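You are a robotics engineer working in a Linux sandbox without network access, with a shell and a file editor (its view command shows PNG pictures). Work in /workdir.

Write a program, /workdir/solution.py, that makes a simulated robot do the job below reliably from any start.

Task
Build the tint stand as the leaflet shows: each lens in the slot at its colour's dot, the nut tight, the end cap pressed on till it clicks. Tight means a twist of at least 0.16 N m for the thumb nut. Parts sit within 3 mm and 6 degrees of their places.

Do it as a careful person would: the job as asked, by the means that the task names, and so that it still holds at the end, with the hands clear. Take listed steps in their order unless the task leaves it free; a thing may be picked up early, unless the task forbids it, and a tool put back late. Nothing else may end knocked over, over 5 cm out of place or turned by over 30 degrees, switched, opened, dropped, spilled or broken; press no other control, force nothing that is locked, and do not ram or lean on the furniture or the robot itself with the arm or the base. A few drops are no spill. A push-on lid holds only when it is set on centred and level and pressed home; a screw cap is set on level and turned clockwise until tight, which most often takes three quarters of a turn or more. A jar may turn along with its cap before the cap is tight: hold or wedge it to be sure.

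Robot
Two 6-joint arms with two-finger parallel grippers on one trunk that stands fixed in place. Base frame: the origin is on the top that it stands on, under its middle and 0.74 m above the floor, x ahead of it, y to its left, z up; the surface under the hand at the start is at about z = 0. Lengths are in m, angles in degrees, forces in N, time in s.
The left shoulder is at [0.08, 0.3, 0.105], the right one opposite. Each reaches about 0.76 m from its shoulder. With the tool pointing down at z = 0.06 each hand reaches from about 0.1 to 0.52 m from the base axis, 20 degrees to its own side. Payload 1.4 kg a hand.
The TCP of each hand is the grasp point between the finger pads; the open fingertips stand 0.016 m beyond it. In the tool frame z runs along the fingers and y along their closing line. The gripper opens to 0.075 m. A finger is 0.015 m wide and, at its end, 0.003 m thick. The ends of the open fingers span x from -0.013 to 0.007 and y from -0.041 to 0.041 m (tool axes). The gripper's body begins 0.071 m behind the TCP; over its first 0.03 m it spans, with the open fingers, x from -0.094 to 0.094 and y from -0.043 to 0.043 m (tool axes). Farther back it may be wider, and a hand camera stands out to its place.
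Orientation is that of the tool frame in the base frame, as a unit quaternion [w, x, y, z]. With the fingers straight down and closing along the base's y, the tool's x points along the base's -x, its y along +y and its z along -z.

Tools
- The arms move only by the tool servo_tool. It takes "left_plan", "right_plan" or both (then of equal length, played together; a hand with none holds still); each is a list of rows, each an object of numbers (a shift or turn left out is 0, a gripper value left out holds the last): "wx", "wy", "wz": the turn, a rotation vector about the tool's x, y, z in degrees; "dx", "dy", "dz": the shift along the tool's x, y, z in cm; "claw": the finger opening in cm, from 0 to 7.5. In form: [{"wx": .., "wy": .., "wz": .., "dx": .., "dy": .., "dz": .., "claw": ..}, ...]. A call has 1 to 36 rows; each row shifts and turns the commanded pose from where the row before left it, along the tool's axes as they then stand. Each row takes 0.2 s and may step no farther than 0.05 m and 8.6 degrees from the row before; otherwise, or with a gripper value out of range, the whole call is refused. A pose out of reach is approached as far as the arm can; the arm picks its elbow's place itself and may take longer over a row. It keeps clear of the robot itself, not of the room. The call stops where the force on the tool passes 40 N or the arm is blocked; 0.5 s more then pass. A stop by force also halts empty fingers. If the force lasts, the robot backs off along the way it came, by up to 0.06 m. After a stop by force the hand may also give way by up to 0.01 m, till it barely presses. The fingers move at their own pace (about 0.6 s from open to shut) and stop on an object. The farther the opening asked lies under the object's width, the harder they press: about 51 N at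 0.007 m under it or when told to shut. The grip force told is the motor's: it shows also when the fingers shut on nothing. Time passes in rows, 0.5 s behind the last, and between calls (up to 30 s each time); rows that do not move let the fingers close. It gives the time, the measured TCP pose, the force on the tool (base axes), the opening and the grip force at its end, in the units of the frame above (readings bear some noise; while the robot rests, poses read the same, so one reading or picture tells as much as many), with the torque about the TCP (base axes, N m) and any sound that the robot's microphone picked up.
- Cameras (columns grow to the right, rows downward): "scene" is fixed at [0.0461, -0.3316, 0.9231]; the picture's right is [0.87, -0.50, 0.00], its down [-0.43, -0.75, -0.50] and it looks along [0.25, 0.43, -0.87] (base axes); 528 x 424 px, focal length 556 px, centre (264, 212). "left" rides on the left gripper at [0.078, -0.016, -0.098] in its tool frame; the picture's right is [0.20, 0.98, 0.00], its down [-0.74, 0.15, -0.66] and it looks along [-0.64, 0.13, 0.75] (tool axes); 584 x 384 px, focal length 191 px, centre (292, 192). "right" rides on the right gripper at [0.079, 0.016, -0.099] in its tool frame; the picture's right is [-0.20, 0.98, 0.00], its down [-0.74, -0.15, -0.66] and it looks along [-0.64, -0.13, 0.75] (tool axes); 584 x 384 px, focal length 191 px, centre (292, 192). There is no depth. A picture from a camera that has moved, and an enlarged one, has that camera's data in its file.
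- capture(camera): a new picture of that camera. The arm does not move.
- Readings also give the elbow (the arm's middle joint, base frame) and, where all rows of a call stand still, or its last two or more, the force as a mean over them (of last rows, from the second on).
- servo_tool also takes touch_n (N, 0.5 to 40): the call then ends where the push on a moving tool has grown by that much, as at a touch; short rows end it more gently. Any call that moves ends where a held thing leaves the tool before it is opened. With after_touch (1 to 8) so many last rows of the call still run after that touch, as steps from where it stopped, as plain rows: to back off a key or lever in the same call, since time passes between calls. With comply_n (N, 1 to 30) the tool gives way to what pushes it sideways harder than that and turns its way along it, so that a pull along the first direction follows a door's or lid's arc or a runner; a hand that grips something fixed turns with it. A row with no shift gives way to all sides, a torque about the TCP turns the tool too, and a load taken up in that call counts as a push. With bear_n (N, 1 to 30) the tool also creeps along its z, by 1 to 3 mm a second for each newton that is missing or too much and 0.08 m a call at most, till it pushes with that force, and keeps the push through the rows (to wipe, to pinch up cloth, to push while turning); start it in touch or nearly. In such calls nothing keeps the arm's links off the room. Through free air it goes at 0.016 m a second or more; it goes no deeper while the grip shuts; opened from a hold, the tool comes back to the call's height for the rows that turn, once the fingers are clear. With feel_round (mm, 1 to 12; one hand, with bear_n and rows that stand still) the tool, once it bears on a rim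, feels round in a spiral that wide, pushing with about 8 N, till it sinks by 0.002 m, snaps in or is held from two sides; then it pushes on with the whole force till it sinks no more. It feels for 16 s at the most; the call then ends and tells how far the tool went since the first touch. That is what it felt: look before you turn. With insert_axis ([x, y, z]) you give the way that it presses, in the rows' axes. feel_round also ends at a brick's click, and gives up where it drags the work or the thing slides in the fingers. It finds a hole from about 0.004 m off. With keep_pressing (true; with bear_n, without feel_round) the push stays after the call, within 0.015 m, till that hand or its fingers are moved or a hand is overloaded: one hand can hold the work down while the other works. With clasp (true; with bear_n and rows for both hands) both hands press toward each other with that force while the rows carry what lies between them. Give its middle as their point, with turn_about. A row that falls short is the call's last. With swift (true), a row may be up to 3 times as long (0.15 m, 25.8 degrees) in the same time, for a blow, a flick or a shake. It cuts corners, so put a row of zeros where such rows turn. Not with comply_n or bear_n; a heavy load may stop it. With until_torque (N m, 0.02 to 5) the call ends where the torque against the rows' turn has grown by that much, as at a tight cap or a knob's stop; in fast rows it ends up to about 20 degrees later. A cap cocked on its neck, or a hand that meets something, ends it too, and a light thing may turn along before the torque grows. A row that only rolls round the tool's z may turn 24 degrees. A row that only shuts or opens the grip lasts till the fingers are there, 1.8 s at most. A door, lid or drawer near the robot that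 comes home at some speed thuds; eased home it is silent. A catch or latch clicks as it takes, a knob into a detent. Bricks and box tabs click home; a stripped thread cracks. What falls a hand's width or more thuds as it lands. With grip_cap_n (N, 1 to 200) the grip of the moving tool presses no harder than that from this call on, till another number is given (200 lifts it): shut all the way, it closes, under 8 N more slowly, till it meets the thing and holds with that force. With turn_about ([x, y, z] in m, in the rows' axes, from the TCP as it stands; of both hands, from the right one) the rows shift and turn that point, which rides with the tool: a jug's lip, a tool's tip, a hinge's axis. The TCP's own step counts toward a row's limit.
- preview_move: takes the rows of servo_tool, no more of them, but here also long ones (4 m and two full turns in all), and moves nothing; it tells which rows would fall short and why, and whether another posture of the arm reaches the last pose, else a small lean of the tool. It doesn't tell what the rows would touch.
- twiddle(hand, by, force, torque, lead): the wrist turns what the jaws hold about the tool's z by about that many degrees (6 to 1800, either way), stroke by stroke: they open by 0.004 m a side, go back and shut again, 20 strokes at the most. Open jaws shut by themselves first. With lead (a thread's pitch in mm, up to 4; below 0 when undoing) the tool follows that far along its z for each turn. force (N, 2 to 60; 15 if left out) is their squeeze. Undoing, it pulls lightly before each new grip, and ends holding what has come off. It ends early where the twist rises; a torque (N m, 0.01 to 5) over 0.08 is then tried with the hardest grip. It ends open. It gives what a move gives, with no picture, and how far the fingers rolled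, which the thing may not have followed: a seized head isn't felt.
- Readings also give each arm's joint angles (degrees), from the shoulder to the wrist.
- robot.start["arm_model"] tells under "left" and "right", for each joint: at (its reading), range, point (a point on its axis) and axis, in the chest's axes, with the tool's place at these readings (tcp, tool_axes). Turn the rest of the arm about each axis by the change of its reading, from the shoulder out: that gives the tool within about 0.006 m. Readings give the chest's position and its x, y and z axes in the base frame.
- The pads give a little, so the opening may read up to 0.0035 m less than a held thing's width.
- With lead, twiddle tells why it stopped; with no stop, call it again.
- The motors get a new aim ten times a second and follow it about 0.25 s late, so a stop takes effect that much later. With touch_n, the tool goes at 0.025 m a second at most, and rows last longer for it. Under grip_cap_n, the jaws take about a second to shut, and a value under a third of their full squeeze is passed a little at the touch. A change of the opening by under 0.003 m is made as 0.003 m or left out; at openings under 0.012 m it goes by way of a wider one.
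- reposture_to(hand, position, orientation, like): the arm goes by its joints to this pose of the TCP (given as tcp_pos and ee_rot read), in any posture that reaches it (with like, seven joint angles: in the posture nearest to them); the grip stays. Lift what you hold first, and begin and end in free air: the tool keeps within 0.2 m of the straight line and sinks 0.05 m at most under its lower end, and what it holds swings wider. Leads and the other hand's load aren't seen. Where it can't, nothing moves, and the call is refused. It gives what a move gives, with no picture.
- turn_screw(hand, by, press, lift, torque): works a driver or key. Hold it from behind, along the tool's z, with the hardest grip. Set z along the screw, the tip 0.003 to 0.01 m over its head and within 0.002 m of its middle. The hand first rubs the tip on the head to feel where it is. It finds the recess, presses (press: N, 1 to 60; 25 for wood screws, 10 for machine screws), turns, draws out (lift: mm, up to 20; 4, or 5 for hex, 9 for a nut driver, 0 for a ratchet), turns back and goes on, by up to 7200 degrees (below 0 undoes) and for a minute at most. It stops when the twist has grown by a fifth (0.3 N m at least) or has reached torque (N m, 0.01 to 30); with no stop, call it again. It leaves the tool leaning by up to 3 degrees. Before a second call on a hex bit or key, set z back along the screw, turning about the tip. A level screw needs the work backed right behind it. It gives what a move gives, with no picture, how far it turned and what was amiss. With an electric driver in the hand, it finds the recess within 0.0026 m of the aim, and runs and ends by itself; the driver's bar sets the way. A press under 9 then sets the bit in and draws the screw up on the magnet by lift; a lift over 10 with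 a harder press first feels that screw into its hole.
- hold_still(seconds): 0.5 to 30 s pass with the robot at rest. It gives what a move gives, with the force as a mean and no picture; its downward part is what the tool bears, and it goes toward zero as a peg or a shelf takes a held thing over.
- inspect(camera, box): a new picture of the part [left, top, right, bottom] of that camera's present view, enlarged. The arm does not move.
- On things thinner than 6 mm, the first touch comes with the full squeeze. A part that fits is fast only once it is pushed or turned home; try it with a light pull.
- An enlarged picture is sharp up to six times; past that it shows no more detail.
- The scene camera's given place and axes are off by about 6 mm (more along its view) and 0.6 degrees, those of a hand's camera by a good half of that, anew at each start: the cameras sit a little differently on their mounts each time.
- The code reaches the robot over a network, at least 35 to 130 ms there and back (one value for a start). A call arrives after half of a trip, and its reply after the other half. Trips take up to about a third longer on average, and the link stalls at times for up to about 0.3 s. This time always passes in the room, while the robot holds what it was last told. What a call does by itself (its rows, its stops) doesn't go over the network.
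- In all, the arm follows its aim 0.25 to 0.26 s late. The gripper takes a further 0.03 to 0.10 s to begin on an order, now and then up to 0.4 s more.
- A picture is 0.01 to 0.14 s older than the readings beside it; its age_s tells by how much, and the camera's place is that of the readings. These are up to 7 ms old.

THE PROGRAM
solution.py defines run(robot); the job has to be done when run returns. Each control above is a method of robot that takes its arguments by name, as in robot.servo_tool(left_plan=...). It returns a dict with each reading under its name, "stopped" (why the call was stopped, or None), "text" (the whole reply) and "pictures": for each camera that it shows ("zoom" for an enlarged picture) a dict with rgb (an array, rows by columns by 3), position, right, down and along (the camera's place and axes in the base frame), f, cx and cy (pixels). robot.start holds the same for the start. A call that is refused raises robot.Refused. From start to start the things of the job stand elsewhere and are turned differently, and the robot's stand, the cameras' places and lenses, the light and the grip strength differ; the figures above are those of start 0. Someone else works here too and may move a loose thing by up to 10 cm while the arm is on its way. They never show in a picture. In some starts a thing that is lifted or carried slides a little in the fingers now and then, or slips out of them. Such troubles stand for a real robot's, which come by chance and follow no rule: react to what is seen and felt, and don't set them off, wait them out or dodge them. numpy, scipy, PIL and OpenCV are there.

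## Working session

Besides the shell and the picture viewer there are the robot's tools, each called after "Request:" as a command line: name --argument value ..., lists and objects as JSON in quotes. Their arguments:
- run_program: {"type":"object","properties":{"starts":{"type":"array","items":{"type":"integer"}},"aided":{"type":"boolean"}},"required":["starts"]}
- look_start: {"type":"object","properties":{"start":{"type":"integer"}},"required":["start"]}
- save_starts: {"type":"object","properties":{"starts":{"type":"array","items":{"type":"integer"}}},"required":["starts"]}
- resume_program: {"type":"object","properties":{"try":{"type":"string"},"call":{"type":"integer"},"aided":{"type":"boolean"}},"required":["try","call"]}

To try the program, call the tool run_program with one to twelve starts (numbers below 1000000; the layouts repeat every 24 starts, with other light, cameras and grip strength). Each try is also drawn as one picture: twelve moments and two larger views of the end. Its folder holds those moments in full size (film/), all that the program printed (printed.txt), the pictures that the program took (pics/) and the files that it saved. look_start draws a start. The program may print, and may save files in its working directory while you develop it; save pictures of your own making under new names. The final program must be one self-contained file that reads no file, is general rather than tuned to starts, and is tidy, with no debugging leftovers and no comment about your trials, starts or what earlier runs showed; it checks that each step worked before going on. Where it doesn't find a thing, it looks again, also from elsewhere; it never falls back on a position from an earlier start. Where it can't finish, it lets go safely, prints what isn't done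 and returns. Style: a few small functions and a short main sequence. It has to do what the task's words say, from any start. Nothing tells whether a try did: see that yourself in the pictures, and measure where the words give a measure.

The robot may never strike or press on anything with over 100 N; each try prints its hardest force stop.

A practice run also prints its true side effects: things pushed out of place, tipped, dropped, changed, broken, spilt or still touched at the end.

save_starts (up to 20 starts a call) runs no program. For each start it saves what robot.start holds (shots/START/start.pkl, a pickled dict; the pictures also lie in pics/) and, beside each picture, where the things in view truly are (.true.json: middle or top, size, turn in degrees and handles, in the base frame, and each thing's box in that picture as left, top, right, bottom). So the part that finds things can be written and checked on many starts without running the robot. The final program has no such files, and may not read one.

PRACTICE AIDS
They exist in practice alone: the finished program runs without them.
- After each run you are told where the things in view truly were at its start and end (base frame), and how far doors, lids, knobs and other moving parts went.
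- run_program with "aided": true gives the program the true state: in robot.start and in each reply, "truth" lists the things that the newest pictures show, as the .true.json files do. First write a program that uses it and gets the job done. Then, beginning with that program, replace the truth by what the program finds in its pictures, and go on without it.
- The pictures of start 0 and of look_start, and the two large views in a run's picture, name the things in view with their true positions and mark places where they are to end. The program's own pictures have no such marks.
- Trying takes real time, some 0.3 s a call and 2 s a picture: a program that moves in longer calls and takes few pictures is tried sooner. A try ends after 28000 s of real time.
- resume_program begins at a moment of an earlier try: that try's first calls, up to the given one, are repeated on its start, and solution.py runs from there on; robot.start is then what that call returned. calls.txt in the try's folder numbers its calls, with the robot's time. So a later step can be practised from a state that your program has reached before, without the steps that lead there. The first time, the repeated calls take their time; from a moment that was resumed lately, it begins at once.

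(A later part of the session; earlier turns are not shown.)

```bash
cd /workdir && cat src/a_base.py src/b_arm.py src/c_move.py
```

```text
"""Builds the tint stand as its leaflet shows.

The hand cameras find the parts by fitting their edges. One Kalman filter holds the poses of
all things together with the errors of both arms, so every picture also calibrates the arms.
"""
import cv2
import numpy as np
from numpy.linalg import inv, norm
from scipy.optimize import linear_sum_assignment
from scipy.spatial import ConvexHull
from scipy.spatial.transform import Rotation

MM, DEG = 0.001, np.pi / 180


class Trouble(Exception):
    """A step did not work out."""


# ---------------------------------------------------------------- poses (4 x 4, also stacked)

def shift(x=0.0, y=0.0, z=0.0):
    offset = np.stack(np.broadcast_arrays(x, y, z), -1)
    pose = np.tile(np.eye(4), offset.shape[:-1] + (1, 1))
    pose[..., :3, 3] = offset
    return pose


def turn(axis, degrees):
    i, j = {"x": (1, 2), "y": (2, 0), "z": (0, 1)}[axis]
    angle = np.radians(degrees)
    pose = np.tile(np.eye(4), angle.shape + (1, 1))
    pose[..., i, i] = pose[..., j, j] = np.cos(angle)
    pose[..., j, i], pose[..., i, j] = np.sin(angle), -np.sin(angle)
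    return pose


def twist(v):
    """The pose of a shift and a rotation vector."""
    v = np.array(v, float)
    pose = shift(v[..., 0], v[..., 1], v[..., 2])
    turns = Rotation.from_rotvec(v[..., 3:].reshape(-1, 3)).as_matrix()
    pose[..., :3, :3] = turns.reshape(v.shape[:-1] + (3, 3))
    return pose


def untwist(pose):
    turns = Rotation.from_matrix(pose[..., :3, :3].reshape(-1, 3, 3)).as_rotvec()
    return np.concatenate([origin(pose), turns.reshape(pose.shape[:-2] + (3,))], -1)


def origin(pose):
    return pose[..., :3, 3]


def rotate(pose, vectors):
    return vectors @ pose[..., :3, :3].swapaxes(-1, -2)


def apply(pose, points):
    return rotate(pose, points) + origin(pose)[..., None, :]


def bearing(pose):
    return np.arctan2(pose[..., 1, 0], pose[..., 0, 0]) / DEG


def unit(v):
    return v / (norm(v, axis=-1, keepdims=True) + 1e-12)


def spread(across, up, tilt, yaw):
    """Standard deviations of a pose, from millimetres and degrees."""
    return np.array([across * MM, across * MM, up * MM, tilt * DEG, tilt * DEG, yaw * DEG])


HERE, FLIP = np.eye(4), turn("y", 180)


# ---------------------------------------------------------------- shapes

def circle(radius, x=0.0, y=0.0):
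    angle = np.arange(48) * 7.5 * DEG
    return np.c_[x + radius * np.cos(angle), y + radius * np.sin(angle)]


def oblong(x0, x1, y0, y1):
    return np.array([(x0, y0), (x1, y0), (x1, y1), (x0, y1)])


def flatted(radius, flat):
    """A D section, its flat toward x."""
    angle = np.linspace(1, -1, 33) * (np.pi - np.arccos(flat / radius))
    return radius * np.c_[-np.cos(angle), np.sin(angle)]


def level(section, z):
    return np.c_[section, np.full(len(section), z)]


def trace(corners, closed=True):
    """Edge points along a polyline, as rows of place and direction."""
    corners = np.array(corners, float)
    corners = np.r_[corners, corners[:1]] if closed else corners
    steps = np.diff(corners, axis=0)
    ends = np.r_[0, np.cumsum(norm(steps, axis=1))]
    count = int(np.clip(ends[-1] / (2 * MM), 2, 56))
    along = (np.arange(count) + 0.5) * ends[-1] / count
    i = np.searchsorted(ends, along) - 1
    return np.c_[corners[i] + unit(steps[i]) * (along - ends[i])[:, None], unit(steps[i])]


def moved(pose, edges):
    return np.concatenate([apply(pose, edges[:, :3]), rotate(pose, edges[:, 3:])], -1)


class Solid:
    """The convex hull of some corners."""

    def __init__(self, corners):
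        self.corners = np.array(corners)
        self.planes = np.unique(ConvexHull(self.corners).equations.round(7), axis=0)
        self.middle = self.corners.mean(0, keepdims=True)
        self.radius = norm(self.corners - self.middle, axis=1).max()

    def heights(self, points):
        return points @ self.planes[:, :3].T + self.planes[:, 3]

    def gap(self, other, poses):
        """A lower bound of the distance to another solid at these poses in this one's frame."""
        theirs = self.heights(apply(poses, other.corners)).min(-2).max(-1)
        mine = other.heights(apply(inv(poses), self.corners)).min(-2).max(-1)
        return np.maximum(theirs, mine)

    def hides(self, points, eye, grown):
        start, end = self.heights(points) - grown, self.heights(eye) - grown
        cross = start / (start - end + 1e-12)
        enter = np.where(start > end, cross, 0).max(1)
        leave = np.where(start > end, 1, cross).min(1)
        return (np.maximum(enter, 0) < leave) & (end.max() > 0)


class Prism(Solid):
    """A section drawn out along the z of a pose."""

    def __init__(self, section, low, high, pose=HERE):
        self.section, self.ends, self.pose = section, (low, high), pose
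        coarse = section[::3] if len(section) == 48 else section
        super().__init__(apply(pose, np.r_[level(coarse, low), level(coarse, high)]))
        self.rims = [moved(pose, trace(level(section, z))) for z in self.ends]

    def sides(self, eye):
        """The two edges that bound its outline as seen from the eye."""
        eye = apply(inv(self.pose), eye)[0, :2] @ [1, 1j]
        angle = np.angle((self.section @ [1, 1j] - eye) / -eye)
        return [moved(self.pose, trace([[*self.section[i], z] for z in self.ends], False))
                for i in (angle.argmin(), angle.argmax())]


def block(x0, x1, y0, y1, z0, z1):
    return Prism(oblong(x0, x1, y0, y1), z0, z1)


def rod(radius, low, high):
    return Prism(circle(radius), low, high)


def ring(radius, z, x=0.0):
    return trace(level(circle(radius, x), z))


class Shape:
    """Solids and the edges drawn on them; for parts also the grip's height, width and depth, and the way back from it."""

    def __init__(self, solids, marks=(), grip=0.0, width=0.0, mass=0.0, depth=0.0, back=0.06):
        self.solids, self.marks, self.mass = solids, list(marks), mass
        self.grip, self.width, self.depth, self.back = grip, width, shift(z=depth), shift(z=-back)
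        self.corners = np.vstack([solid.corners for solid in solids])
        self.radius = norm(self.corners[:, :2], axis=1).max()
        self.height = max(points[:, 2].max() for points in [self.corners, *marks])

    def edges(self, eye):
        prisms = [solid for solid in self.solids if isinstance(solid, Prism)]
        return np.vstack(self.marks + [e for p in prisms for e in p.rims + p.sides(eye)])


PLATE, SLOT_DEPTH, SHOULDER, STUD_TOP, LENS_MIDDLE = 0.014, 0.010, 0.168, 0.199, 0.0295
DOTS = {"large tier": ["red", "orange", "yellow", "green", "teal", "blue", "purple", "pink"],
        "small tier": ["grey", "brown", "grey", "brown"]}
SLOT_RADIUS, DOT_BEYOND = {"large tier": 0.06005, "small tier": 0.03105}, 0.00955
RACK_PLACES = [shift(x, y, 0.006) for y in (-0.024, 0.024) for x in (-0.058, 0, 0.058)]


def spokes(kind):
    return turn("z", np.linspace(0, 360, len(DOTS[kind]), endpoint=False))


def tier_shape(kind, radius, mass):
    slot = SLOT_RADIUS[kind]
    marks = np.r_[ring(0.00535, PLATE, slot + DOT_BEYOND),
                  trace(level(oblong(slot - 0.0023, slot + 0.0023, -0.0093, 0.0093), PLATE))]
    hole = trace(level(flatted(0.0063, 0.00355), 0.0299))
    return Shape([rod(radius, 0, PLATE), rod(0.0138, PLATE, 0.0299)],
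                 [hole, *moved(spokes(kind), marks)], 0.019, 0.0276, mass)


def stand_shape(flat=None):
    """The shaft counts as round until its flat has been found."""
    shaft = flatted(0.006, flat) if flat else circle(0.006)
    corners = [trace([[*shaft[i], PLATE], [*shaft[i], SHOULDER]], False) for i in (0, -1) if flat]
    return Shape([rod(0.060, 0, 0.0117), Prism(shaft, PLATE, SHOULDER), rod(0.0038, SHOULDER + 2 * MM, 0.1973)],
                 [ring(0.0583, PLATE), ring(0.003, STUD_TOP), *corners], 0.135, 0.0108, 1.3, 0.012)


def leaflet_shape():
    face = [(0, 0.211, 0.003), (0, -0.211, 0.003), (0.124, -0.211, 0.268), (0.124, 0.211, 0.268)]
    return Shape([Solid(face + [(0.2, 0.211, 0), (0.2, -0.211, 0)])],
                 [trace([face[i - 1], face[i]], False)[::2] for i in range(4)])


SHAPES = {
    "stand": stand_shape(),
    "keyed stand": stand_shape(0.0032),
    "large tier": tier_shape("large tier", 0.078, 0.2),
    "small tier": tier_shape("small tier", 0.048, 0.08),
    "collar": Shape([rod(0.020, 0.0005, 0.0135)], [ring(0.0066, 0.0137)], 0.005, 0.040),
    "spacer": Shape([rod(0.011, 0.0003, 0.0277)], [ring(0.0066, 0.0278)], 0.012, 0.022),
    "drum": Shape([rod(0.019, 0.0005, 0.0255)], [ring(0.0066, 0.0257)], 0.010, 0.038),
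    "nut": Shape([rod(0.01406, 0.0042, 0.0153), rod(0.0075, 0, 0.0042)], [ring(0.0049, 0.0153)], 0.008, 0.0282),
    "cap": Shape([rod(0.0085, 0, 0.0127)], [ring(0.0055, 0.0157)], 0.0055, 0.017),
    "lens": Shape([Prism(circle(0.021), -0.002, 0.002, shift(z=LENS_MIDDLE) @ turn("x", 90)),
                   block(-0.009, 0.009, -0.002, 0.002, 0, 0.0105)], [], 0.037, 0.004, back=0.035),
    "rack": Shape([block(-0.083, 0.083, -0.0385, 0.0385, 0, PLATE)]),
    "leaflet": leaflet_shape(),
}


# ---------------------------------------------------------------- the arms' build

SIDES = {"left": 1, "right": -1}
LOWEST, HIGHEST = np.array([-148, -88, 20, -88, -88, -118]), np.array([148, 118, 175, 88, 88, 118])
WRIST_TO_TOOL, TIP = FLIP @ shift(0.044, 0, 0.1662), shift(0.002, 0, 0.0145)
MOUNTS = {1: twist([0.0788, -0.016, -0.0995, -0.5995, -0.4883, 1.3038]),
          -1: twist([0.0788, 0.016, -0.0995, -0.5152, -0.6327, 1.6902])}
FINGER_PROFILE = [(0.0145, -0.004, 0.003), (-0.0135, -0.027, 0.008), (-0.038, -0.052, 0.018), (-0.056, -0.094, 0.024)]
LINKS = [block(-0.04, 0.04, -0.05, 0.05, 0.05, 0.3), block(-0.04, 0.28, -0.045, 0.045, -0.02, 0.1),
         block(-0.04, 0.04, -0.04, 0.04, -0.11, 0.04)]
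HAND = [block(-0.096, 0.012, -0.044, 0.044, -0.085, -0.071), block(-0.093, -0.012, -0.032, 0.032, -0.2, -0.085),
        block(-0.012, 0.066, -0.025, 0.025, -0.135, -0.108)]
CAMERA_BODY = block(-0.014, 0.014, -0.014, 0.014, -0.03, 0.002)
TABLE, MAST = block(-0.1, 0.9, -0.9, 0.9, -0.05, 0), rod(0.06, 0, 0.8)
FOOT = [block(-0.04, 0.04, -0.105, 0.105, -0.105, -0.09), rod(0.055, -0.105, 0.05)]


def finger_solids(sign):
    cuts = [level(oblong(back, 0.0065, 0, sign * thick), z) for z, back, thick in FINGER_PROFILE]
    carriage = block(-0.094, 0.008, -sign * 0.038, sign * 0.024, -0.071, -0.06)
    return [Solid(np.r_[a, b]) for a, b in zip(cuts, cuts[1:])] + [carriage]


FINGERS = {sign: finger_solids(sign) for sign in (1, -1)}


def fingers_shape(width):
    """The outline of the open fingertips as their own hand's camera sees it."""
    marks = []
    for sign in (1, -1):
        outer = [(0.0065, sign * (width / 2 + thick), z) for z, _, thick in FINGER_PROFILE[:3]]
        inner = [(back, sign * width / 2, z) for z, back, _ in FINGER_PROFILE[:2]]
        marks += [trace(outer, False), trace([(0.0065, sign * width / 2, 0.0145)] + inner, False)]
    return Shape([Solid(np.vstack(marks)[:, :3] - [0.01, 0, 0.002])], marks)


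def arm_base(side):
    return shift(0.06, 0.3 * side, 0.105)


def forward(side, q):
    """The frames of upper arm, forearm, wrist and tool at these joint angles."""
    q = np.moveaxis(q, -1, 0)
    upper = arm_base(side) @ turn("z", q[0]) @ shift(0.02) @ turn("y", q[1])
    fore = upper @ shift(z=0.264) @ turn("y", q[2] - 90)
    wrist = fore @ shift(0.245, 0, 0.06) @ turn("y", q[3] - 90)
    return upper, fore, wrist, wrist @ shift(z=-0.074) @ turn("x", q[4]) @ turn("z", q[5]) @ WRIST_TO_TOOL


def inverse(side, tool):
    wrist = inv(arm_base(side)) @ tool @ inv(WRIST_TO_TOOL)
    x, y, z = np.moveaxis(origin(wrist), -1, 0)
    pan = np.arctan2(y, x)
    m = turn("z", -pan / DEG) @ wrist
    pitch = np.arctan2(m[..., 0, 2], m[..., 2, 2])
    out, up = np.hypot(x, y) - 0.02 + 0.074 * np.sin(pitch), z + 0.074 * np.cos(pitch)
    a, b = 0.264, np.hypot(0.245, 0.06)
    bend = np.arccos(np.clip((out ** 2 + up ** 2 - a * a - b * b) / (2 * a * b), -1, 1))
    shoulder = np.arctan2(out, up) - np.arctan2(b * np.sin(bend), a + b * np.cos(bend))
    elbow = bend + np.arctan2(0.06, 0.245)
    return np.stack([pan, shoulder, elbow, pitch + np.pi - shoulder - elbow, np.arcsin(np.clip(-m[..., 1, 2], -1, 1)),
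                     np.arctan2(m[..., 1, 0], m[..., 1, 1])], -1) / DEG


def leeway(q):
    """Degrees left to the nearest joint limit."""
    return np.minimum(q - LOWEST, HIGHEST - q).min(-1)


def weight_torques(side, q, load):
    """What the links and a load put on the three pitch joints, in N m."""
    upper, fore, wrist, tool = forward(side, q)
    pivots = [origin(frame) for frame in (upper, fore, wrist)]
    masses = [(1.4, (pivots[0] + pivots[1]) / 2, 0), (1.0, (pivots[1] + pivots[2]) / 2, 1), (0.45, pivots[2], 2),
              (0.4, origin(wrist @ shift(z=-0.074)), 2), (0.7, origin(tool @ shift(-0.04, 0, -0.085)), 2), (load, origin(tool), 2)]
    torques = np.zeros(np.shape(q))
    for j, pivot in enumerate(pivots):
        moment = sum(np.cross(place - pivot, [0, 0, -9.81 * mass]) for mass, place, link in masses if link >= j)
        torques[..., j + 1] = (moment * upper[..., :3, 1]).sum(-1)
    return torques


# ---------------------------------------------------------------- what is believed

class Belief:
    """A Gaussian over the arms' errors and the things' poses."""

    def __init__(self):
        self.mean, self.cov = np.zeros(0), np.zeros((0, 0))

    def grow(self, sigma, mean=0.0):
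        start = len(self.mean)
        self.mean = np.r_[self.mean, np.broadcast_to(mean, len(sigma))]
        self.cov = np.pad(self.cov, (0, len(sigma)))
        self.loosen(slice(start, None), sigma)
        return slice(start, len(self.mean))

    def saved(self):
        return self.mean.copy(), self.cov.copy()

    def loosen(self, slot, sigma, keep=1.0):
        self.mean[slot] *= keep
        self.cov[slot] *= keep
        self.cov[:, slot] *= keep
        self.cov[slot, slot] += np.diag(np.square(sigma))

    @staticmethod
    def linearise(pose_of, x):
        """A pose that depends on the state, and the derivative of its twist."""
        pose = pose_of(x)
        return pose, untwist(inv(pose) @ pose_of(x + 1e-6 * np.eye(len(x)))).T / 1e-6

    def put(self, thing, parent, place, sigma):
        """Sets a thing at a place in its parent's frame; the place may depend on the state."""
        change = np.eye(len(self.mean))
        if callable(place):
            place, change[thing.slot] = self.linearise(place, self.mean)
        else:
            change[thing.slot] = 0
        self.cov = change @ self.cov @ change.T
        self.mean[thing.slot] = 0
        self.loosen(thing.slot, sigma)
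        thing.parent, thing.place = parent, place

    def hand_over(self, thing, parent, sigma):
        """Leaves a thing where it is, but it moves with another parent from now on."""
        self.put(thing, parent, lambda x: inv(parent.pose(x)) @ thing.pose(x), sigma)


class Thing:
    """A part; place is None while it has not been found."""

    def __init__(self, belief, kind):
        self.belief, self.kind, self.shape = belief, kind, SHAPES.get(kind)
        self.slot = belief.grow(np.zeros(6))
        self.parent = self.place = self.colour = None
        self.tint = np.zeros(3)

    def pose(self, x=None):
        x = self.belief.mean if x is None else x
        own = self.place @ twist(x[..., self.slot])
        return own if self.parent is None else self.parent.pose(x) @ own

    def known(self):
        return self.place is not None and (not isinstance(self.parent, Thing) or self.parent.known())

    def root(self):
        """The arm that carries it, or the thing on the table that it belongs to."""
        return self.parent.root() if isinstance(self.parent, Thing) else self.parent or self

    def solids(self, x=None):
        pose = self.pose(x)
        return [(solid, pose) for solid in self.shape.solids]

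    def __str__(self):
        return f"{self.colour} {self.kind}" if self.colour else self.kind


# ---------------------------------------------------------------- one arm

STICTION = np.array([0.05, 0.15, 0.15, 0.45, 0.42, 0.45])
WOBBLE = spread(0.9, 0.9, 0.22, 0.22)
ROW_KEYS, ROW_UNITS = ("dx", "dy", "dz", "wx", "wy", "wz"), np.repeat([100, 1 / DEG], 3)
STRIDE, SWING = 0.04, 7 * DEG


def eased(count):
    share = np.linspace(0, 1, int(1.5 * count) + 3)[1:, None]
    return share * share * (3 - 2 * share)


def glide(side, start, end):
    """Rows of joint angles that go evenly from one posture to another."""
    tools = forward(side, np.linspace(start, end, 11))[-1]
    steps = norm(untwist(inv(tools[:-1]) @ tools[1:]).reshape(-1, 2, 3), axis=2)
    return start + (end - start) * eased(10 * (steps / [STRIDE, SWING]).max())


def straight(start, end, stride):
    """Rows of poses that go straight from one pose to another."""
    step = untwist(inv(start) @ end)
    return start @ twist(step * eased(max(norm(step[:3]) / stride, norm(step[3:]) / SWING)))


class Arm:
    """Moves one arm by its joint readings q, and knows where those truly put it."""

    def __init__(self, robot, belief, name):
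        self.robot, self.belief, self.name, self.side = robot, belief, name, SIDES[name]
        self.offsets = belief.grow([1.4, 1.4, 1.9, 1.9, 1.5, 1.5])
        self.sag = belief.grow([0, 0.03, 0.1, 0.2, 0, 0], [0, 0.03, 0.38, 0.72, 0, 0])
        self.seating = belief.grow(spread(4.5, 0.7, 0.02, 0))
        self.mount = belief.grow(spread(3.5, 3.5, 0.35, 0.35))
        self.wobble = belief.grow(WOBBLE)
        self.held, self.q = None, None
        self.read(robot.start)
        self.restart()

    def restart(self):
        """The commanded pose is the measured one now."""
        self.sent, self.aim = forward(self.side, self.q)[-1], self.q
        self.bias, self.heading = np.zeros(6), np.zeros(6)

    def read(self, reply):
        w, x, y, z = reply[self.name + "_ee_rot"]
        tool = twist([*reply[self.name + "_tcp_pos"], *Rotation.from_quat([x, y, z, w]).as_rotvec()])
        q = inverse(self.side, tool)
        if self.q is not None:
            keep = np.exp(-norm(q - self.q) / 50)
            self.belief.loosen(self.wobble, WOBBLE * np.sqrt(1 - keep ** 2), keep)
        self.q, self.width, self.reply = q, reply[self.name + "_grip_width"], reply

    def joint_error(self, q, x):
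        load = 0.35 * self.held.shape.mass if self.held else 0
        return x[..., self.offsets] + x[..., self.sag] * weight_torques(self.side, q, load)

    def frames(self, q, x=None):
        x = self.belief.mean if x is None else x
        seating = twist(x[..., self.seating])
        *links, tool = [seating @ frame for frame in forward(self.side, q + self.joint_error(q, x))]
        return *links, tool @ twist(x[..., self.wobble])

    def pose(self, x=None):
        return self.frames(self.q, x)[-1]

    def camera(self, x=None):
        x = self.belief.mean if x is None else x
        return self.pose(x) @ MOUNTS[self.side] @ twist(x[..., self.mount])

    def calibrated(self):
        """Whether the tool's tilt is known to a degree."""
        jac = self.belief.linearise(self.pose, self.belief.mean)[1][3:]
        return np.linalg.eigvalsh(jac @ self.belief.cov @ jac.T)[1] < DEG ** 2

    def exact_reading(self, tool):
        """The joint readings at which the tool truly has this pose."""
        x = self.belief.mean
        true = inverse(self.side, inv(twist(x[self.seating])) @ tool @ inv(twist(x[self.wobble])))
        return true - self.joint_error(true - self.joint_error(true, x), x)

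    def reading(self, tool):
        """The same, but the tool leans outward about its tips where the wrist cannot bend far enough."""
        for _ in range(8):
            q = self.exact_reading(tool)
            tips = shift(*np.moveaxis(origin(tool @ TIP), -1, 0)) @ turn("z", q[..., 0])
            tool = tips @ turn("y", -0.45 * np.maximum(q[..., 3] - HIGHEST[3] + 2.5, 0)) @ inv(tips) @ tool
        return q

    def solids(self, q, width, x=None):
        *links, tool = self.frames(q, x)
        fingers = [(solid, tool @ shift(y=sign * width / 2)) for sign in FINGERS for solid in FINGERS[sign]]
        return [*zip(LINKS, links), *fingers, *[(solid, tool) for solid in HAND], (CAMERA_BODY, tool @ MOUNTS[self.side])]

    def picture(self, box=None):
        if box is None:
            return Picture(self, self.robot.capture(camera=self.name)["pictures"][self.name])
        return Picture(self, self.robot.inspect(camera=self.name, box=[float(v) for v in box])["pictures"]["zoom"])

    def row(self, q):
        """The servo row that brings the readings to q, making up for the joints' friction."""
        self.heading = np.clip(self.heading + (q - self.aim) / 0.1, -1, 1)
        command = forward(self.side, np.clip(q + self.bias + STICTION * self.heading, LOWEST, HIGHEST))[-1]
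        step = untwist(inv(self.sent) @ command) * ROW_UNITS
        self.sent, self.aim = command, q
        return dict(zip(ROW_KEYS, step.tolist()))

    def play(self, path, rest=3, **options):
        """Runs through rows of joint readings; tells whether one of the options ended that early."""
        path = np.vstack([path] + [path[-1]] * rest)
        for first in range(0, len(path), 36):
            rows = [self.row(q) for q in path[first:first + 36]]
            self.read(self.robot.servo_tool(**{self.name + "_plan": rows}, **options))
            stopped = self.reply["stopped"]
            if stopped or "out of reach" in self.reply["text"]:
                note("stop", self.reply["text"])
                self.restart()
                if not options or not stopped or "limit" in stopped:
                    raise Trouble(f"the {self.name} arm was stopped: {stopped or 'out of reach'}")
                return True
        return False

    def rebase(self):
        """Takes the lag that is left in free air for the joints' bias."""
        self.bias, self.aim = self.bias + self.aim - self.q, self.q

    def push(self, *tools, stride=0.006):
        """Goes straight through these true poses, whatever it touches; gives how far short it ends."""
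        tools = [self.frames(self.aim)[-1], *tools]
        self.play(self.reading(np.vstack([straight(a, b, stride) for a, b in zip(tools, tools[1:])])))
        return origin(tools[-1]) - origin(self.pose())

    def reach(self, tool, stride=0.02, within=1 * MM):
        """Goes straight to a true pose in free air."""
        for _ in range(4):
            short = self.push(tool, stride=stride)
            self.rebase()
            if norm(short) < within:
                break

    def step(self, before=HERE, after=HERE):
        """Moves the commanded pose by a step given in the world's frame (before) or the tool's (after)."""
        return self.push(before @ self.frames(self.aim)[-1] @ after, stride=0.01)

    def feel_down(self, force, seek):
        """Presses straight down, seeking a hole within so many millimetres, until the hand sinks no more.

        Tells whether something clicked."""
        options = dict(bear_n=force, feel_round=seek, insert_axis=(-self.pose()[2, :3]).tolist())
        self.read(self.robot.servo_tool(**{self.name + "_plan": [{}] * 3}, **options))
        self.restart()
        heard = self.reply["text"].partition("heard:")[2].split("\n")[0]
        return "snap" in heard or "click" in heard

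    def grip(self, width, force=200):
        self.read(self.robot.servo_tool(**{self.name + "_plan": [{"claw": 100 * width}]}, grip_cap_n=force))

    def empty(self):
        return not self.held or self.width < max(self.held.shape.width - 0.005, 0.0016)

    def tool_for(self, pose):
        """The tool's pose that brings the held thing to this pose."""
        return pose @ inv(self.held.pose()) @ self.pose()
```

```bash
cd /workdir && cat src/d_see.py src/e_find.py
```

```text
# ---------------------------------------------------------------- pictures

FRAME, FOCAL = np.array([584, 384]), 190.8
SEATED, IN_HAND = spread(0.25, 0.1, 0.7, 0.7), spread(1.2, 1.2, 1.5, 1.5)
NUDGED, SPUN = spread(1.5, 0, 0, 0.2), spread(0, 0, 0, 1.5)
FIT_FLOOR = np.diag(spread(0.15, 0.15, 0.12, 0.12) ** 2)


def sample(image, pixels):
    flat = pixels.reshape(-1, 2).astype(np.float32)
    padded = np.pad(flat, ((0, 1024 - len(flat) % 1024), (0, 0))).reshape(-1, 1024, 2)
    values = cv2.remap(image, padded, None, cv2.INTER_LINEAR, borderMode=cv2.BORDER_REPLICATE)
    return values.reshape(-1, image.shape[2])[:len(flat)].reshape(pixels.shape[:-1] + (-1,))


def zoom_box(points, margin):
    """The part of a hand camera's view that holds these points (camera frame), or None."""
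    points = points[points[:, 2] > 0.02]
    pixels = points[:, :2] / points[:, 2:] * FOCAL + FRAME / 2
    if not ((pixels > 0) & (pixels < FRAME)).all(1).any():
        return None
    room = margin * FOCAL / points[:, 2:]
    low, high = np.maximum((pixels - room).min(0), 0), np.minimum((pixels + room).max(0), FRAME)
    half = FRAME / 2 * np.clip(((high - low) / FRAME).max(), 1 / 6, 0.99)
    middle = np.clip((low + high) / 2, half + 0.1, FRAME - half - 0.1)
    return np.r_[middle - half, middle + half]


class Picture:
    """A hand camera's picture; it is valid until that arm moves."""

    def __init__(self, arm, data):
        self.arm, self.f, self.centre = arm, data["f"], np.array([data["cx"], data["cy"]]) - 0.5
        self.rgb, self.size = data["rgb"], np.array(data["rgb"].shape[1::-1])
        self.smooth = cv2.GaussianBlur(self.rgb.astype(np.float32), (0, 0), 0.9)
        self.tones = np.log(self.smooth + 12)
        dy, dx = np.gradient(self.smooth, axis=(0, 1))
        power = (dx * dx + dy * dy).sum(2)
        noise = max(9 * np.median(power), 3)
        self.grain = np.dstack([(dx * dx - dy * dy).sum(2), 2 * (dx * dy).sum(2)]) / (power + noise)[..., None]

    def pixels(self, points):
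        return points[..., :2] / np.maximum(points[..., 2:], 0.01) * self.f + self.centre

    def rays(self, pixels):
        return np.c_[(pixels - self.centre) / self.f, np.ones(len(pixels))]

    def inside(self, pixels):
        return ((pixels > 3) & (pixels < self.size - 4)).all(-1)

    def project(self, edges):
        """Pixels and normals of edge points given in the camera's frame."""
        pixels = self.pixels(edges[..., :3])
        along = unit(self.pixels(edges[..., :3] + 1e-5 * edges[..., 3:]) - pixels)
        return pixels, along[..., ::-1] * [1, -1]

    def support(self, edges, blur):
        """How well each edge point agrees with the picture's edges, from -1 to 1."""
        pixels, n = self.project(edges)
        grain = sample(cv2.GaussianBlur(self.grain, (0, 0), blur), pixels) * max(1, 0.55 * blur)
        agreement = grain[..., 0] * (n[..., 0] ** 2 - n[..., 1] ** 2) + grain[..., 1] * 2 * n[..., 0] * n[..., 1]
        return np.tanh(1.5 * agreement) * self.inside(pixels)

    def nearest_edges(self, pixels, normals, reach):
        """The distance along each normal to the likeliest edge, and how clear that edge is."""
        steps = np.arange(-int(2 * reach) - 3, int(2 * reach) + 4) / 2
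        line = pixels[:, None] + steps[:, None] * normals[:, None]
        profile = sum(sample(self.smooth, line + k * normals[:, None, ::-1] * [1, -1]) for k in (-1.5, 0, 1.5)) / 3
        slope, steps = norm(profile[:, 2:] - profile[:, :-2], axis=2), steps[2:-2]
        before, peak, after = slope[:, :-2], slope[:, 1:-1], slope[:, 2:]
        grain = sample(self.grain, line[:, 2:-2])
        nx, ny = normals.T[..., None]
        clear = np.maximum(grain[..., 0] * (nx * nx - ny * ny) + grain[..., 1] * 2 * nx * ny, 0)
        clear *= (peak >= before) & (peak > after)
        best = (np.arange(len(pixels)), (clear * peak ** 0.25 * np.exp(-(steps / reach) ** 2)).argmax(1))
        nudge = 0.25 * (before - after)[best] / np.minimum((before - 2 * peak + after)[best], -1e-6)
        return steps[best[1]] + np.clip(nudge, -0.3, 0.3), clear[best]

    def tone(self, points):
        """The median log colour at these points of the world."""
        return np.median(sample(self.tones, self.pixels(apply(inv(self.arm.camera()), points))), axis=-2)


class Scene:
    """The arms, the things and what the pictures tell about them."""

    def __init__(self, robot):
        self.belief, self.random, self.troubles = Belief(), np.random.default_rng(0), 0
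        self.arms = [Arm(robot, self.belief, name) for name in SIDES]
        kinds = ["large tier", "small tier", "rack", "rack", "stand", "leaflet", "collar", "spacer", "spacer", "drum", "nut", "cap"]
        self.things = [Thing(self.belief, kind) for kind in kinds + ["lens"] * 12]
        self.stand = self.all("stand")[0]
        for k, lens in enumerate(self.all("lens")):
            self.belief.put(lens, self.all("rack")[k // 6], RACK_PLACES[k % 6], SEATED)

    def all(self, *kinds):
        return [thing for thing in self.things if thing.kind in kinds]

    def found(self):
        return [thing for thing in self.things if thing.known()]

    def children(self, parent):
        return [thing for thing in self.things if thing.parent is parent]

    def other(self, arm):
        return self.arms[arm is self.arms[0]]

    def fixtures(self):
        return [(MAST, HERE)] + [(solid, arm_base(side)) for side in SIDES.values() for solid in FOOT]

    def in_sight(self, picture, points, x, own=None):
        """Which points of the world the picture shows."""
        camera = picture.arm.camera(x)
        seen = picture.inside(picture.pixels(apply(inv(camera), points)))
        covers = [(s, pose, -0.3 * MM if thing is own else 0.6 * MM) for thing in self.found() for s, pose in thing.solids(x)]
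        if own is None or own.kind != "fingers":
            covers += [(s, pose, 1.2 * MM) for arm in self.arms for s, pose in arm.solids(arm.q, arm.width, x)]
        for solid, pose, grown in covers + [(s, pose, 0) for s, pose in self.fixtures()]:
            local = apply(inv(pose), np.r_[points[seen], origin(camera)[None]])
            seen[seen] = ~solid.hides(local[:-1], local[-1:], grown)
        return seen

    def visible_edges(self, picture, thing, x):
        pose = thing.pose(x)
        edges = thing.shape.edges(origin(inv(pose) @ picture.arm.camera(x))[None])
        edges = [edges[self.in_sight(picture, apply(pose, edges[:, :3]), x, thing)]]
        for child in self.children(thing) if thing.kind in ("rack", "stand") else []:
            if child.kind not in DOTS:
                own = self.visible_edges(picture, child, x)[::3 if child.kind == "lens" else 1]
                edges.append(moved(inv(pose) @ child.pose(x), own))
        return np.vstack(edges)

    def search(self, picture, edges, pose, cov):
        """Tries poses drawn from the belief; gives the best one's twist and how fine the search got."""
        edges = edges[::len(edges) // 70 + 1]
        values, vectors = np.linalg.eigh(cov)
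        root = vectors * np.sqrt(np.maximum(values, 0))
        pixels = picture.pixels(apply(pose @ twist(np.r_[np.zeros((1, 6)), root.T]), edges[:, :3]))
        scatter = np.sqrt(np.square(pixels[1:] - pixels[0]).sum((0, 2)).mean())
        blur = min(scatter / 7, norm(pixels[0].std(0)) / 5)
        best, scale = np.zeros((1, 6)), 1.4
        while scatter * scale > 3:
            draws = np.r_[best, np.repeat(best, 1600 // len(best), 0) + scale * self.random.normal(size=(1600, 6))]
            score = picture.support(moved(pose @ twist(draws @ root.T), edges), max(blur, 1)).mean(1)
            best = draws[np.argsort(0.003 * np.square(draws).sum(1) - score)[:16]]
            scale, blur = scale * 0.55, blur * 0.7
        return root @ best[0], np.clip(scatter / 3, 3, 8)

    def fit(self, picture, thing, slack=0):
        """Fits a thing's edges to a picture: the share that matched (None if too few show), mean and covariance.

        With slack, the believed place only serves to start from."""
        prior, cov = self.belief.saved()
        relative = lambda state: inv(picture.arm.camera(state)) @ thing.pose(state)
        edges = self.visible_edges(picture, thing, prior)
        if len(edges) < 12:
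            return None, prior, cov
        pose, jac = self.belief.linearise(relative, prior)
        start, reach = self.search(picture, edges, pose, jac @ cov @ jac.T)
        x = prior + cov @ jac.T @ np.linalg.solve(jac @ cov @ jac.T + 1e-6 * FIT_FLOOR, start)
        cov[thing.slot, thing.slot] += np.diag(spread(slack, 0, 0, 0) ** 2)
        for step, reach in enumerate(np.geomspace(reach, 2, 6)):
            pose, jac = self.belief.linearise(relative, x)
            edges = self.visible_edges(picture, thing, x) if step % 3 == 0 else edges
            if len(edges) < 12:
                return None, prior, cov
            info, pull, quality = edge_evidence(picture, edges, pose, reach, thing.shape.radius)
            gain = cov @ jac.T @ inv(np.eye(6) + info @ jac @ cov @ jac.T)
            x = prior + gain @ (pull + info @ jac @ (x - prior))
        cov = cov - gain @ info @ jac @ cov
        return quality, x, (cov + cov.T) / 2

    def observe(self, picture, thing, needed=0.45, slack=0):
        """Takes a fit over if it is good; None if the thing hardly shows."""
        quality, mean, cov = self.fit(picture, thing, slack)
        if quality is not None and quality > needed:
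            self.belief.mean, self.belief.cov = mean, cov
        return quality if quality is None else quality > needed

    def track(self, picture, thing):
        """Like observe, but allows for a thing that has slid a little and an arm that has flexed."""
        before, fits = self.belief.saved(), []
        for doubt in 0, 1, 3.5:
            if thing.parent is self.stand:
                self.belief.loosen(self.stand.slot, doubt * NUDGED)
            if thing.parent is None:
                self.belief.loosen(thing.slot, doubt * (NUDGED + SPUN * (thing is not self.stand)))
            else:
                self.belief.loosen(thing.slot, doubt * (SPUN if thing.parent is self.stand else IN_HAND))
            self.belief.loosen(picture.arm.wobble, min(doubt, 1) * WOBBLE)
            quality, mean, cov = self.fit(picture, thing)
            self.belief.mean, self.belief.cov = before[0].copy(), before[1].copy()
            if quality is None:
                break
            fits.append((quality - 0.07 * len(fits), mean, cov))
            if fits[-1][0] > 0.7:
                break
        if not fits:
            return None
        quality, mean, cov = max(fits, key=lambda fit: fit[0])
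        if quality > 0.45:
            self.belief.mean, self.belief.cov = mean, cov
        return bool(quality > 0.45)

    def zoom(self, arm, points, margin=0.012):
        box = zoom_box(apply(inv(arm.camera()), points), margin)
        return None if box is None else arm.picture(box)


def edge_evidence(picture, edges, pose, reach, size):
    """What the nearest edges say about a twist of the pose, in information form, and the share that matched."""
    pixels, normals = picture.project(moved(pose, edges))
    slopes = ((picture.pixels(apply(pose @ twist(1e-6 * np.eye(6)), edges[:, :3])) - pixels) * normals).sum(2).T / 1e-6
    miss, clear = picture.nearest_edges(pixels, normals, reach)
    coarse = 0.2 * MM * picture.f / np.median(apply(pose, edges[:, :3])[:, 2])
    sigma = np.hypot(reach / 3, coarse)
    weight = clear / (1 + (miss / sigma) ** 2) / sigma ** 2 / 2
    info, pull = (slopes.T * weight) @ slopes, (slopes.T * weight) @ miss
    depth = np.r_[origin(inv(pose)) * (3 * MM / size) ** 2, 0, 0, 0]
    soften = inv(np.eye(6) + info @ (FIT_FLOOR + np.outer(depth, depth)))
    return soften @ info, soften @ pull, np.mean(np.minimum(1.5 * clear, 1) * (abs(miss) < 1.2 + 1.5 * coarse))


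# ---------------------------------------------------------------- finding things

TINTS = {"red": (-0.3, -1.6, -1.5), "orange": (-0.1, -0.9, -1.6), "yellow": (0, -0.2, -1.3), "green": (-1.3, -0.6, -1.4),
         "teal": (-1.5, -0.5, -0.5), "blue": (-1.5, -1.1, -0.1), "purple": (-0.7, -1.4, -0.2), "pink": (-0.15, -0.7, -0.3),
         "brown": (-0.7, -1.3, -1.7), "grey": (-1, -1, -0.9)}
SMALL_TONES = {"collar": (-0.34, -0.61, -0.84), "spacer": (-0.75, -0.75, -0.76), "drum": (0.27, 0.15, -0.05),
               "nut": (0.14, -0.09, -0.95), "cap": (-1.25, -1.27, -1.28)}
WORK_AREA = np.array([[0.04, -0.66], [0.72, 0.74]])


def grid(low, high, step):
    return np.mgrid[low[0]:high[0]:step, low[1]:high[1]:step].reshape(2, -1).T


def on_table(picture, pixel, height, yaw=0.0):
    """The pose, by the state, of a thing on the table whose point at this height shows at a pixel."""
    def place(x):
        camera = picture.arm.camera(x)
        ray, eye = rotate(camera, picture.rays(pixel[None]))[..., 0, :], origin(camera)
        spot = eye + ray * (height - eye[..., 2:]) / ray[..., 2:]
        return shift(spot[..., 0], spot[..., 1]) @ turn("z", yaw)
    return place


def open_table(scene, picture):
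    """Points of the work area that the picture shows free of known things, and their pixels."""
    points = level(grid(*WORK_AREA, 0.005), PLATE)
    camera = picture.arm.camera()
    points = points[norm(points - origin(camera), axis=1) < 1.6 * camera[2, 3]]
    points = points[scene.in_sight(picture, points + [0, 0, -2 * MM], scene.belief.mean)]
    return points, picture.pixels(apply(inv(camera), points))


def outline_guesses(picture, kind, points, pixels):
    """The likeliest few places of a large thing, by its outline."""
    shape, variants, blur = SHAPES[kind], HERE[None], 2.2
    if kind == "leaflet":
        edges, points = np.vstack(shape.marks)[::2], grid((0.42, -0.4), (0.72, 0.5), 0.012)
        variants, blur = turn("z", np.arange(-36, 37, 4)), 4
    elif kind == "stand":
        edges = np.r_[shape.solids[0].rims[1][::2], trace([(0, 0, 0.04), (0, 0, STUD_TOP)], False)[::6]]
    else:
        light = sample(picture.tones, pixels).mean(1)
        edges, points = shape.solids[0].rims[1][::2], points[light > np.median(light) + 0.1]
        if kind == "rack":
            variants = turn("z", np.arange(0, 180, 10))
        elif not picture.arm.calibrated():
            variants = np.array([np.diag([size, size, 1, 1]) for size in np.arange(0.85, 1.2, 0.05)])
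    poses = (shift(points[:, 0], points[:, 1])[:, None] @ variants).reshape(-1, 4, 4)
    score = picture.support(moved(inv(picture.arm.camera()) @ poses, edges), blur).mean(1) if len(poses) else np.zeros(1)
    for _ in range(2):
        if score.max() > 0.3:
            best = poses[score.argmax()]
            yield origin(best), bearing(best)
            score[norm(origin(poses) - origin(best), axis=1) < 0.06] = 0


def dot_tints(picture, tier):
    """The colours of a tier's dots against its plate."""
    dots = tier.pose() @ spokes(tier.kind) @ shift(SLOT_RADIUS[tier.kind] + DOT_BEYOND, 0, PLATE)
    patch = level(circle(0.002)[::8], 0)
    plate = np.median(picture.tone(apply(dots @ shift(-0.004, 0.014), patch)), axis=0)
    return picture.tone(apply(dots, patch)) - plate


def orient_tier(scene, picture, tier):
    """Tells a tier's like-looking turns apart by its dots' colours and the flat of its hole."""
    turns, seen = spokes(tier.kind), unit(dot_tints(picture, tier))
    wanted = unit(np.array([TINTS[colour] for colour in DOTS[tier.kind]]))
    colours = np.array([np.mean((np.roll(seen, -k, 0) * wanted).sum(1)) for k in range(len(turns))])
    hole = picture.support(moved(inv(picture.arm.camera()) @ tier.pose() @ turns, tier.shape.marks[0]), 1).mean(1)
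    best = (10 * colours + hole).argmax()
    note("orient", tier, colours.round(2), hole.round(2))
    scene.belief.put(tier, None, lambda x: tier.pose(x) @ turns[best], np.zeros(6))
    return colours[best] > 0.85


def lens_tints(picture, rack, lenses):
    """The colours of lenses against their rack."""
    plate = picture.tone(apply(rack.pose(), level(grid((-0.07, -0.008), (0.07, 0.009), 0.008), PLATE)))
    patch = apply(shift(z=LENS_MIDDLE) @ turn("x", 90), level(grid((-0.012, 0), (0.013, 0.016), 0.004), 0))
    return np.array([picture.tone(apply(lens.pose(), patch)) - plate for lens in lenses])


def sample_tints(scene, picture, rack):
    """Adds what a picture shows of the colours of a rack's lenses to their earlier samples."""
    lenses = scene.children(rack)
    for lens, tint in zip(lenses, lens_tints(picture, rack, lenses)):
        if scene.in_sight(picture, apply(lens.pose(), [[0, 0, 0.051]]), scene.belief.mean, lens).all():
            lens.tint = lens.tint + tint


def orient_rack(scene, picture, rack):
    """Checks a rack by the colours of its lenses; once those are named they also tell its ends apart."""
    lenses, scores = scene.children(rack), []
    if not lenses or not lenses[0].colour:
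        return not lenses or np.mean(norm(lens_tints(picture, rack, lenses), axis=1) > 0.45) > 0.6
    for _ in range(3):
        scores.append(np.sum(lens_tints(picture, rack, lenses) * unit(np.array([TINTS[lens.colour] for lens in lenses]))))
        if len(scores) < 2 or scores[-1] < scores[-2]:
            scene.belief.put(rack, None, lambda x: rack.pose(x) @ turn("z", 180), np.zeros(6))
        else:
            return True
    return True


def name_lenses(scene):
    colours = DOTS["large tier"] + DOTS["small tier"]
    likeness = unit(np.array([lens.tint for lens in scene.all("lens")])) @ unit(np.array([TINTS[c] for c in colours])).T
    for lens, k in zip(scene.all("lens"), linear_sum_assignment(-likeness)[1]):
        lens.colour = colours[k]


def find_large(scene, picture, thing, table):
    """Looks for a tier, a rack, the stand or the leaflet, and checks each guess in an enlarged picture."""
    belief = scene.belief
    check = orient_tier if thing.kind in DOTS else orient_rack if thing.kind == "rack" else lambda *_: True
    turned = {"large tier": 14, "small tier": 28, "stand": 0}.get(thing.kind, 4)
    sigma = spread(12, 6, 2, turned) if thing.kind == "leaflet" else spread(4, 0.2, 0.1, turned)
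    for spot, yaw in outline_guesses(picture, thing.kind, *table):
        before = belief.saved()
        pixel = picture.pixels(apply(inv(picture.arm.camera()), spot[None] + [0, 0, PLATE]))[0]
        belief.put(thing, None, on_table(picture, pixel, PLATE, yaw), sigma)
        close = picture if thing.kind == "leaflet" else scene.zoom(picture.arm, apply(thing.pose(), thing.shape.corners), 0.02)
        if close and scene.observe(close, thing, 0.7 if thing.kind in DOTS else 0.58, 30) and check(scene, close, thing):
            if thing.kind == "rack":
                sample_tints(scene, close, thing)
            return True
        belief.mean, belief.cov = before
        thing.place = None
    return False


def blobs(picture, pixels):
    """The middles of the compact spots, among the pixels given, that stand out from the table."""
    free = np.zeros(picture.rgb.shape[:2], np.uint8)
    free[tuple(pixels.round().astype(int).T[::-1])] = 1
    free = cv2.morphologyEx(free, cv2.MORPH_CLOSE, np.ones((7, 7)))
    ground = np.log(cv2.medianBlur(picture.rgb, 41).astype(np.float32) + 12)
    hue, contrast = ground - ground.mean(2, keepdims=True), picture.tones - ground
    grey = norm(hue - np.median(sample(hue, pixels), axis=0), axis=2) < 0.06
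    odd = (contrast.mean(2) < -0.35) | (contrast[..., 0] - contrast[..., 2] > 0.18)
    odd = cv2.morphologyEx(odd.astype(np.uint8), cv2.MORPH_OPEN, np.ones((3, 3)))
    count, labels, _, middles = cv2.connectedComponentsWithStats(odd * free * grey)
    for k in range(1, count):
        spot = (labels == k).astype(np.uint8)
        rim = cv2.dilate(spot, np.ones((7, 7))) > spot
        if 15 < spot.sum() < 900 and odd[rim].mean() < 0.15 and free[rim].mean() > 0.7:
            yield middles[k]


def tone_mismatch(picture, part):
    """How far the colour of a small part's top is from what it should be against the table."""
    pose, shape = part.pose(), part.shape
    top = picture.tone(apply(pose, level(circle(0.78 * shape.radius), shape.height - MM)))
    miss = top - picture.tone(apply(pose, level(circle(shape.radius + 0.02), 0))) - SMALL_TONES[part.kind]
    return norm(miss - 0.6 * miss.mean())


def find_small(scene, picture, pixel):
    """Enlarges a blob and takes it for the small part that fits it best, if one of that kind is missing."""
    belief, parts = scene.belief, scene.all(*SMALL_TONES)
    spot = origin(on_table(picture, pixel, 0.012)(belief.mean))
    missing = [part for part in parts if not part.known()]
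    if not missing or any(norm(origin(p.pose()) - spot) < p.shape.radius + 0.012 for p in parts if p.known()):
        return
    close, before, trials = scene.zoom(picture.arm, spot[None] + [0, 0, 0.012], 0.045), belief.saved(), {}
    for kind in SMALL_TONES:
        trial = Thing(belief, kind)
        scene.things.append(trial)
        belief.put(trial, None, on_table(picture, pixel, 0.6 * trial.shape.height), spread(3, 0.2, 0.1, 0))
        quality, belief.mean, _ = scene.fit(close, trial)
        trials[kind] = (quality or 0) - 0.5 * tone_mismatch(close, scene.things.pop())
        belief.mean, belief.cov = before
    kind = max(trials, key=trials.get)
    note("small", spot.round(3), {k: round(float(v), 2) for k, v in trials.items() if v > trials[kind] - 0.25})
    for part in [part for part in missing if part.kind == kind and trials[kind] > 0.55][:1]:
        belief.put(part, None, on_table(picture, pixel, 0.6 * part.shape.height), spread(3, 0.2, 0.1, 0))
        scene.observe(close, part)


def scan(scene, arm):
    """Refines the large things in view and looks for all that are missing."""
    picture = arm.picture()
    for thing in scene.all("large tier", "small tier", "rack", "stand"):
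        if thing.known() and thing.parent is None and (thing.kind in DOTS or arm.calibrated()):
            points = apply(thing.pose(), thing.shape.corners)
            if len(scene.visible_edges(picture, thing, scene.belief.mean)) > 50 and norm(points.mean(0) - origin(arm.camera())) < 0.62:
                close = scene.zoom(arm, points, 0.025 if arm.calibrated() else 0.07)
                if scene.observe(close, thing, 0.7 if thing.kind in DOTS else 0.55) and thing.kind == "rack":
                    sample_tints(scene, close, thing)
    table = open_table(scene, picture)
    for thing in scene.all(*DOTS) + scene.all("leaflet") + scene.all("rack") + [scene.stand]:
        if not thing.known() and len(table[0]) and (thing.kind in DOTS or arm.calibrated()):
            table = open_table(scene, picture) if find_large(scene, picture, thing, table) else table
    for pixel in blobs(picture, table[1]) if len(table[0]) and arm.calibrated() else []:
        find_small(scene, picture, pixel)


def calibrate_mount(scene, arm):
    """Finds where the camera sits on its hand from the open fingertips."""
    fingers = Thing(scene.belief, "fingers")
    fingers.shape = fingers_shape(arm.width)
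    scene.belief.put(fingers, arm, HERE, spread(0.2, 0.2, 0.2, 0.2))
    return scene.observe(arm.picture([146, 120, 438, 312]), fingers)
```

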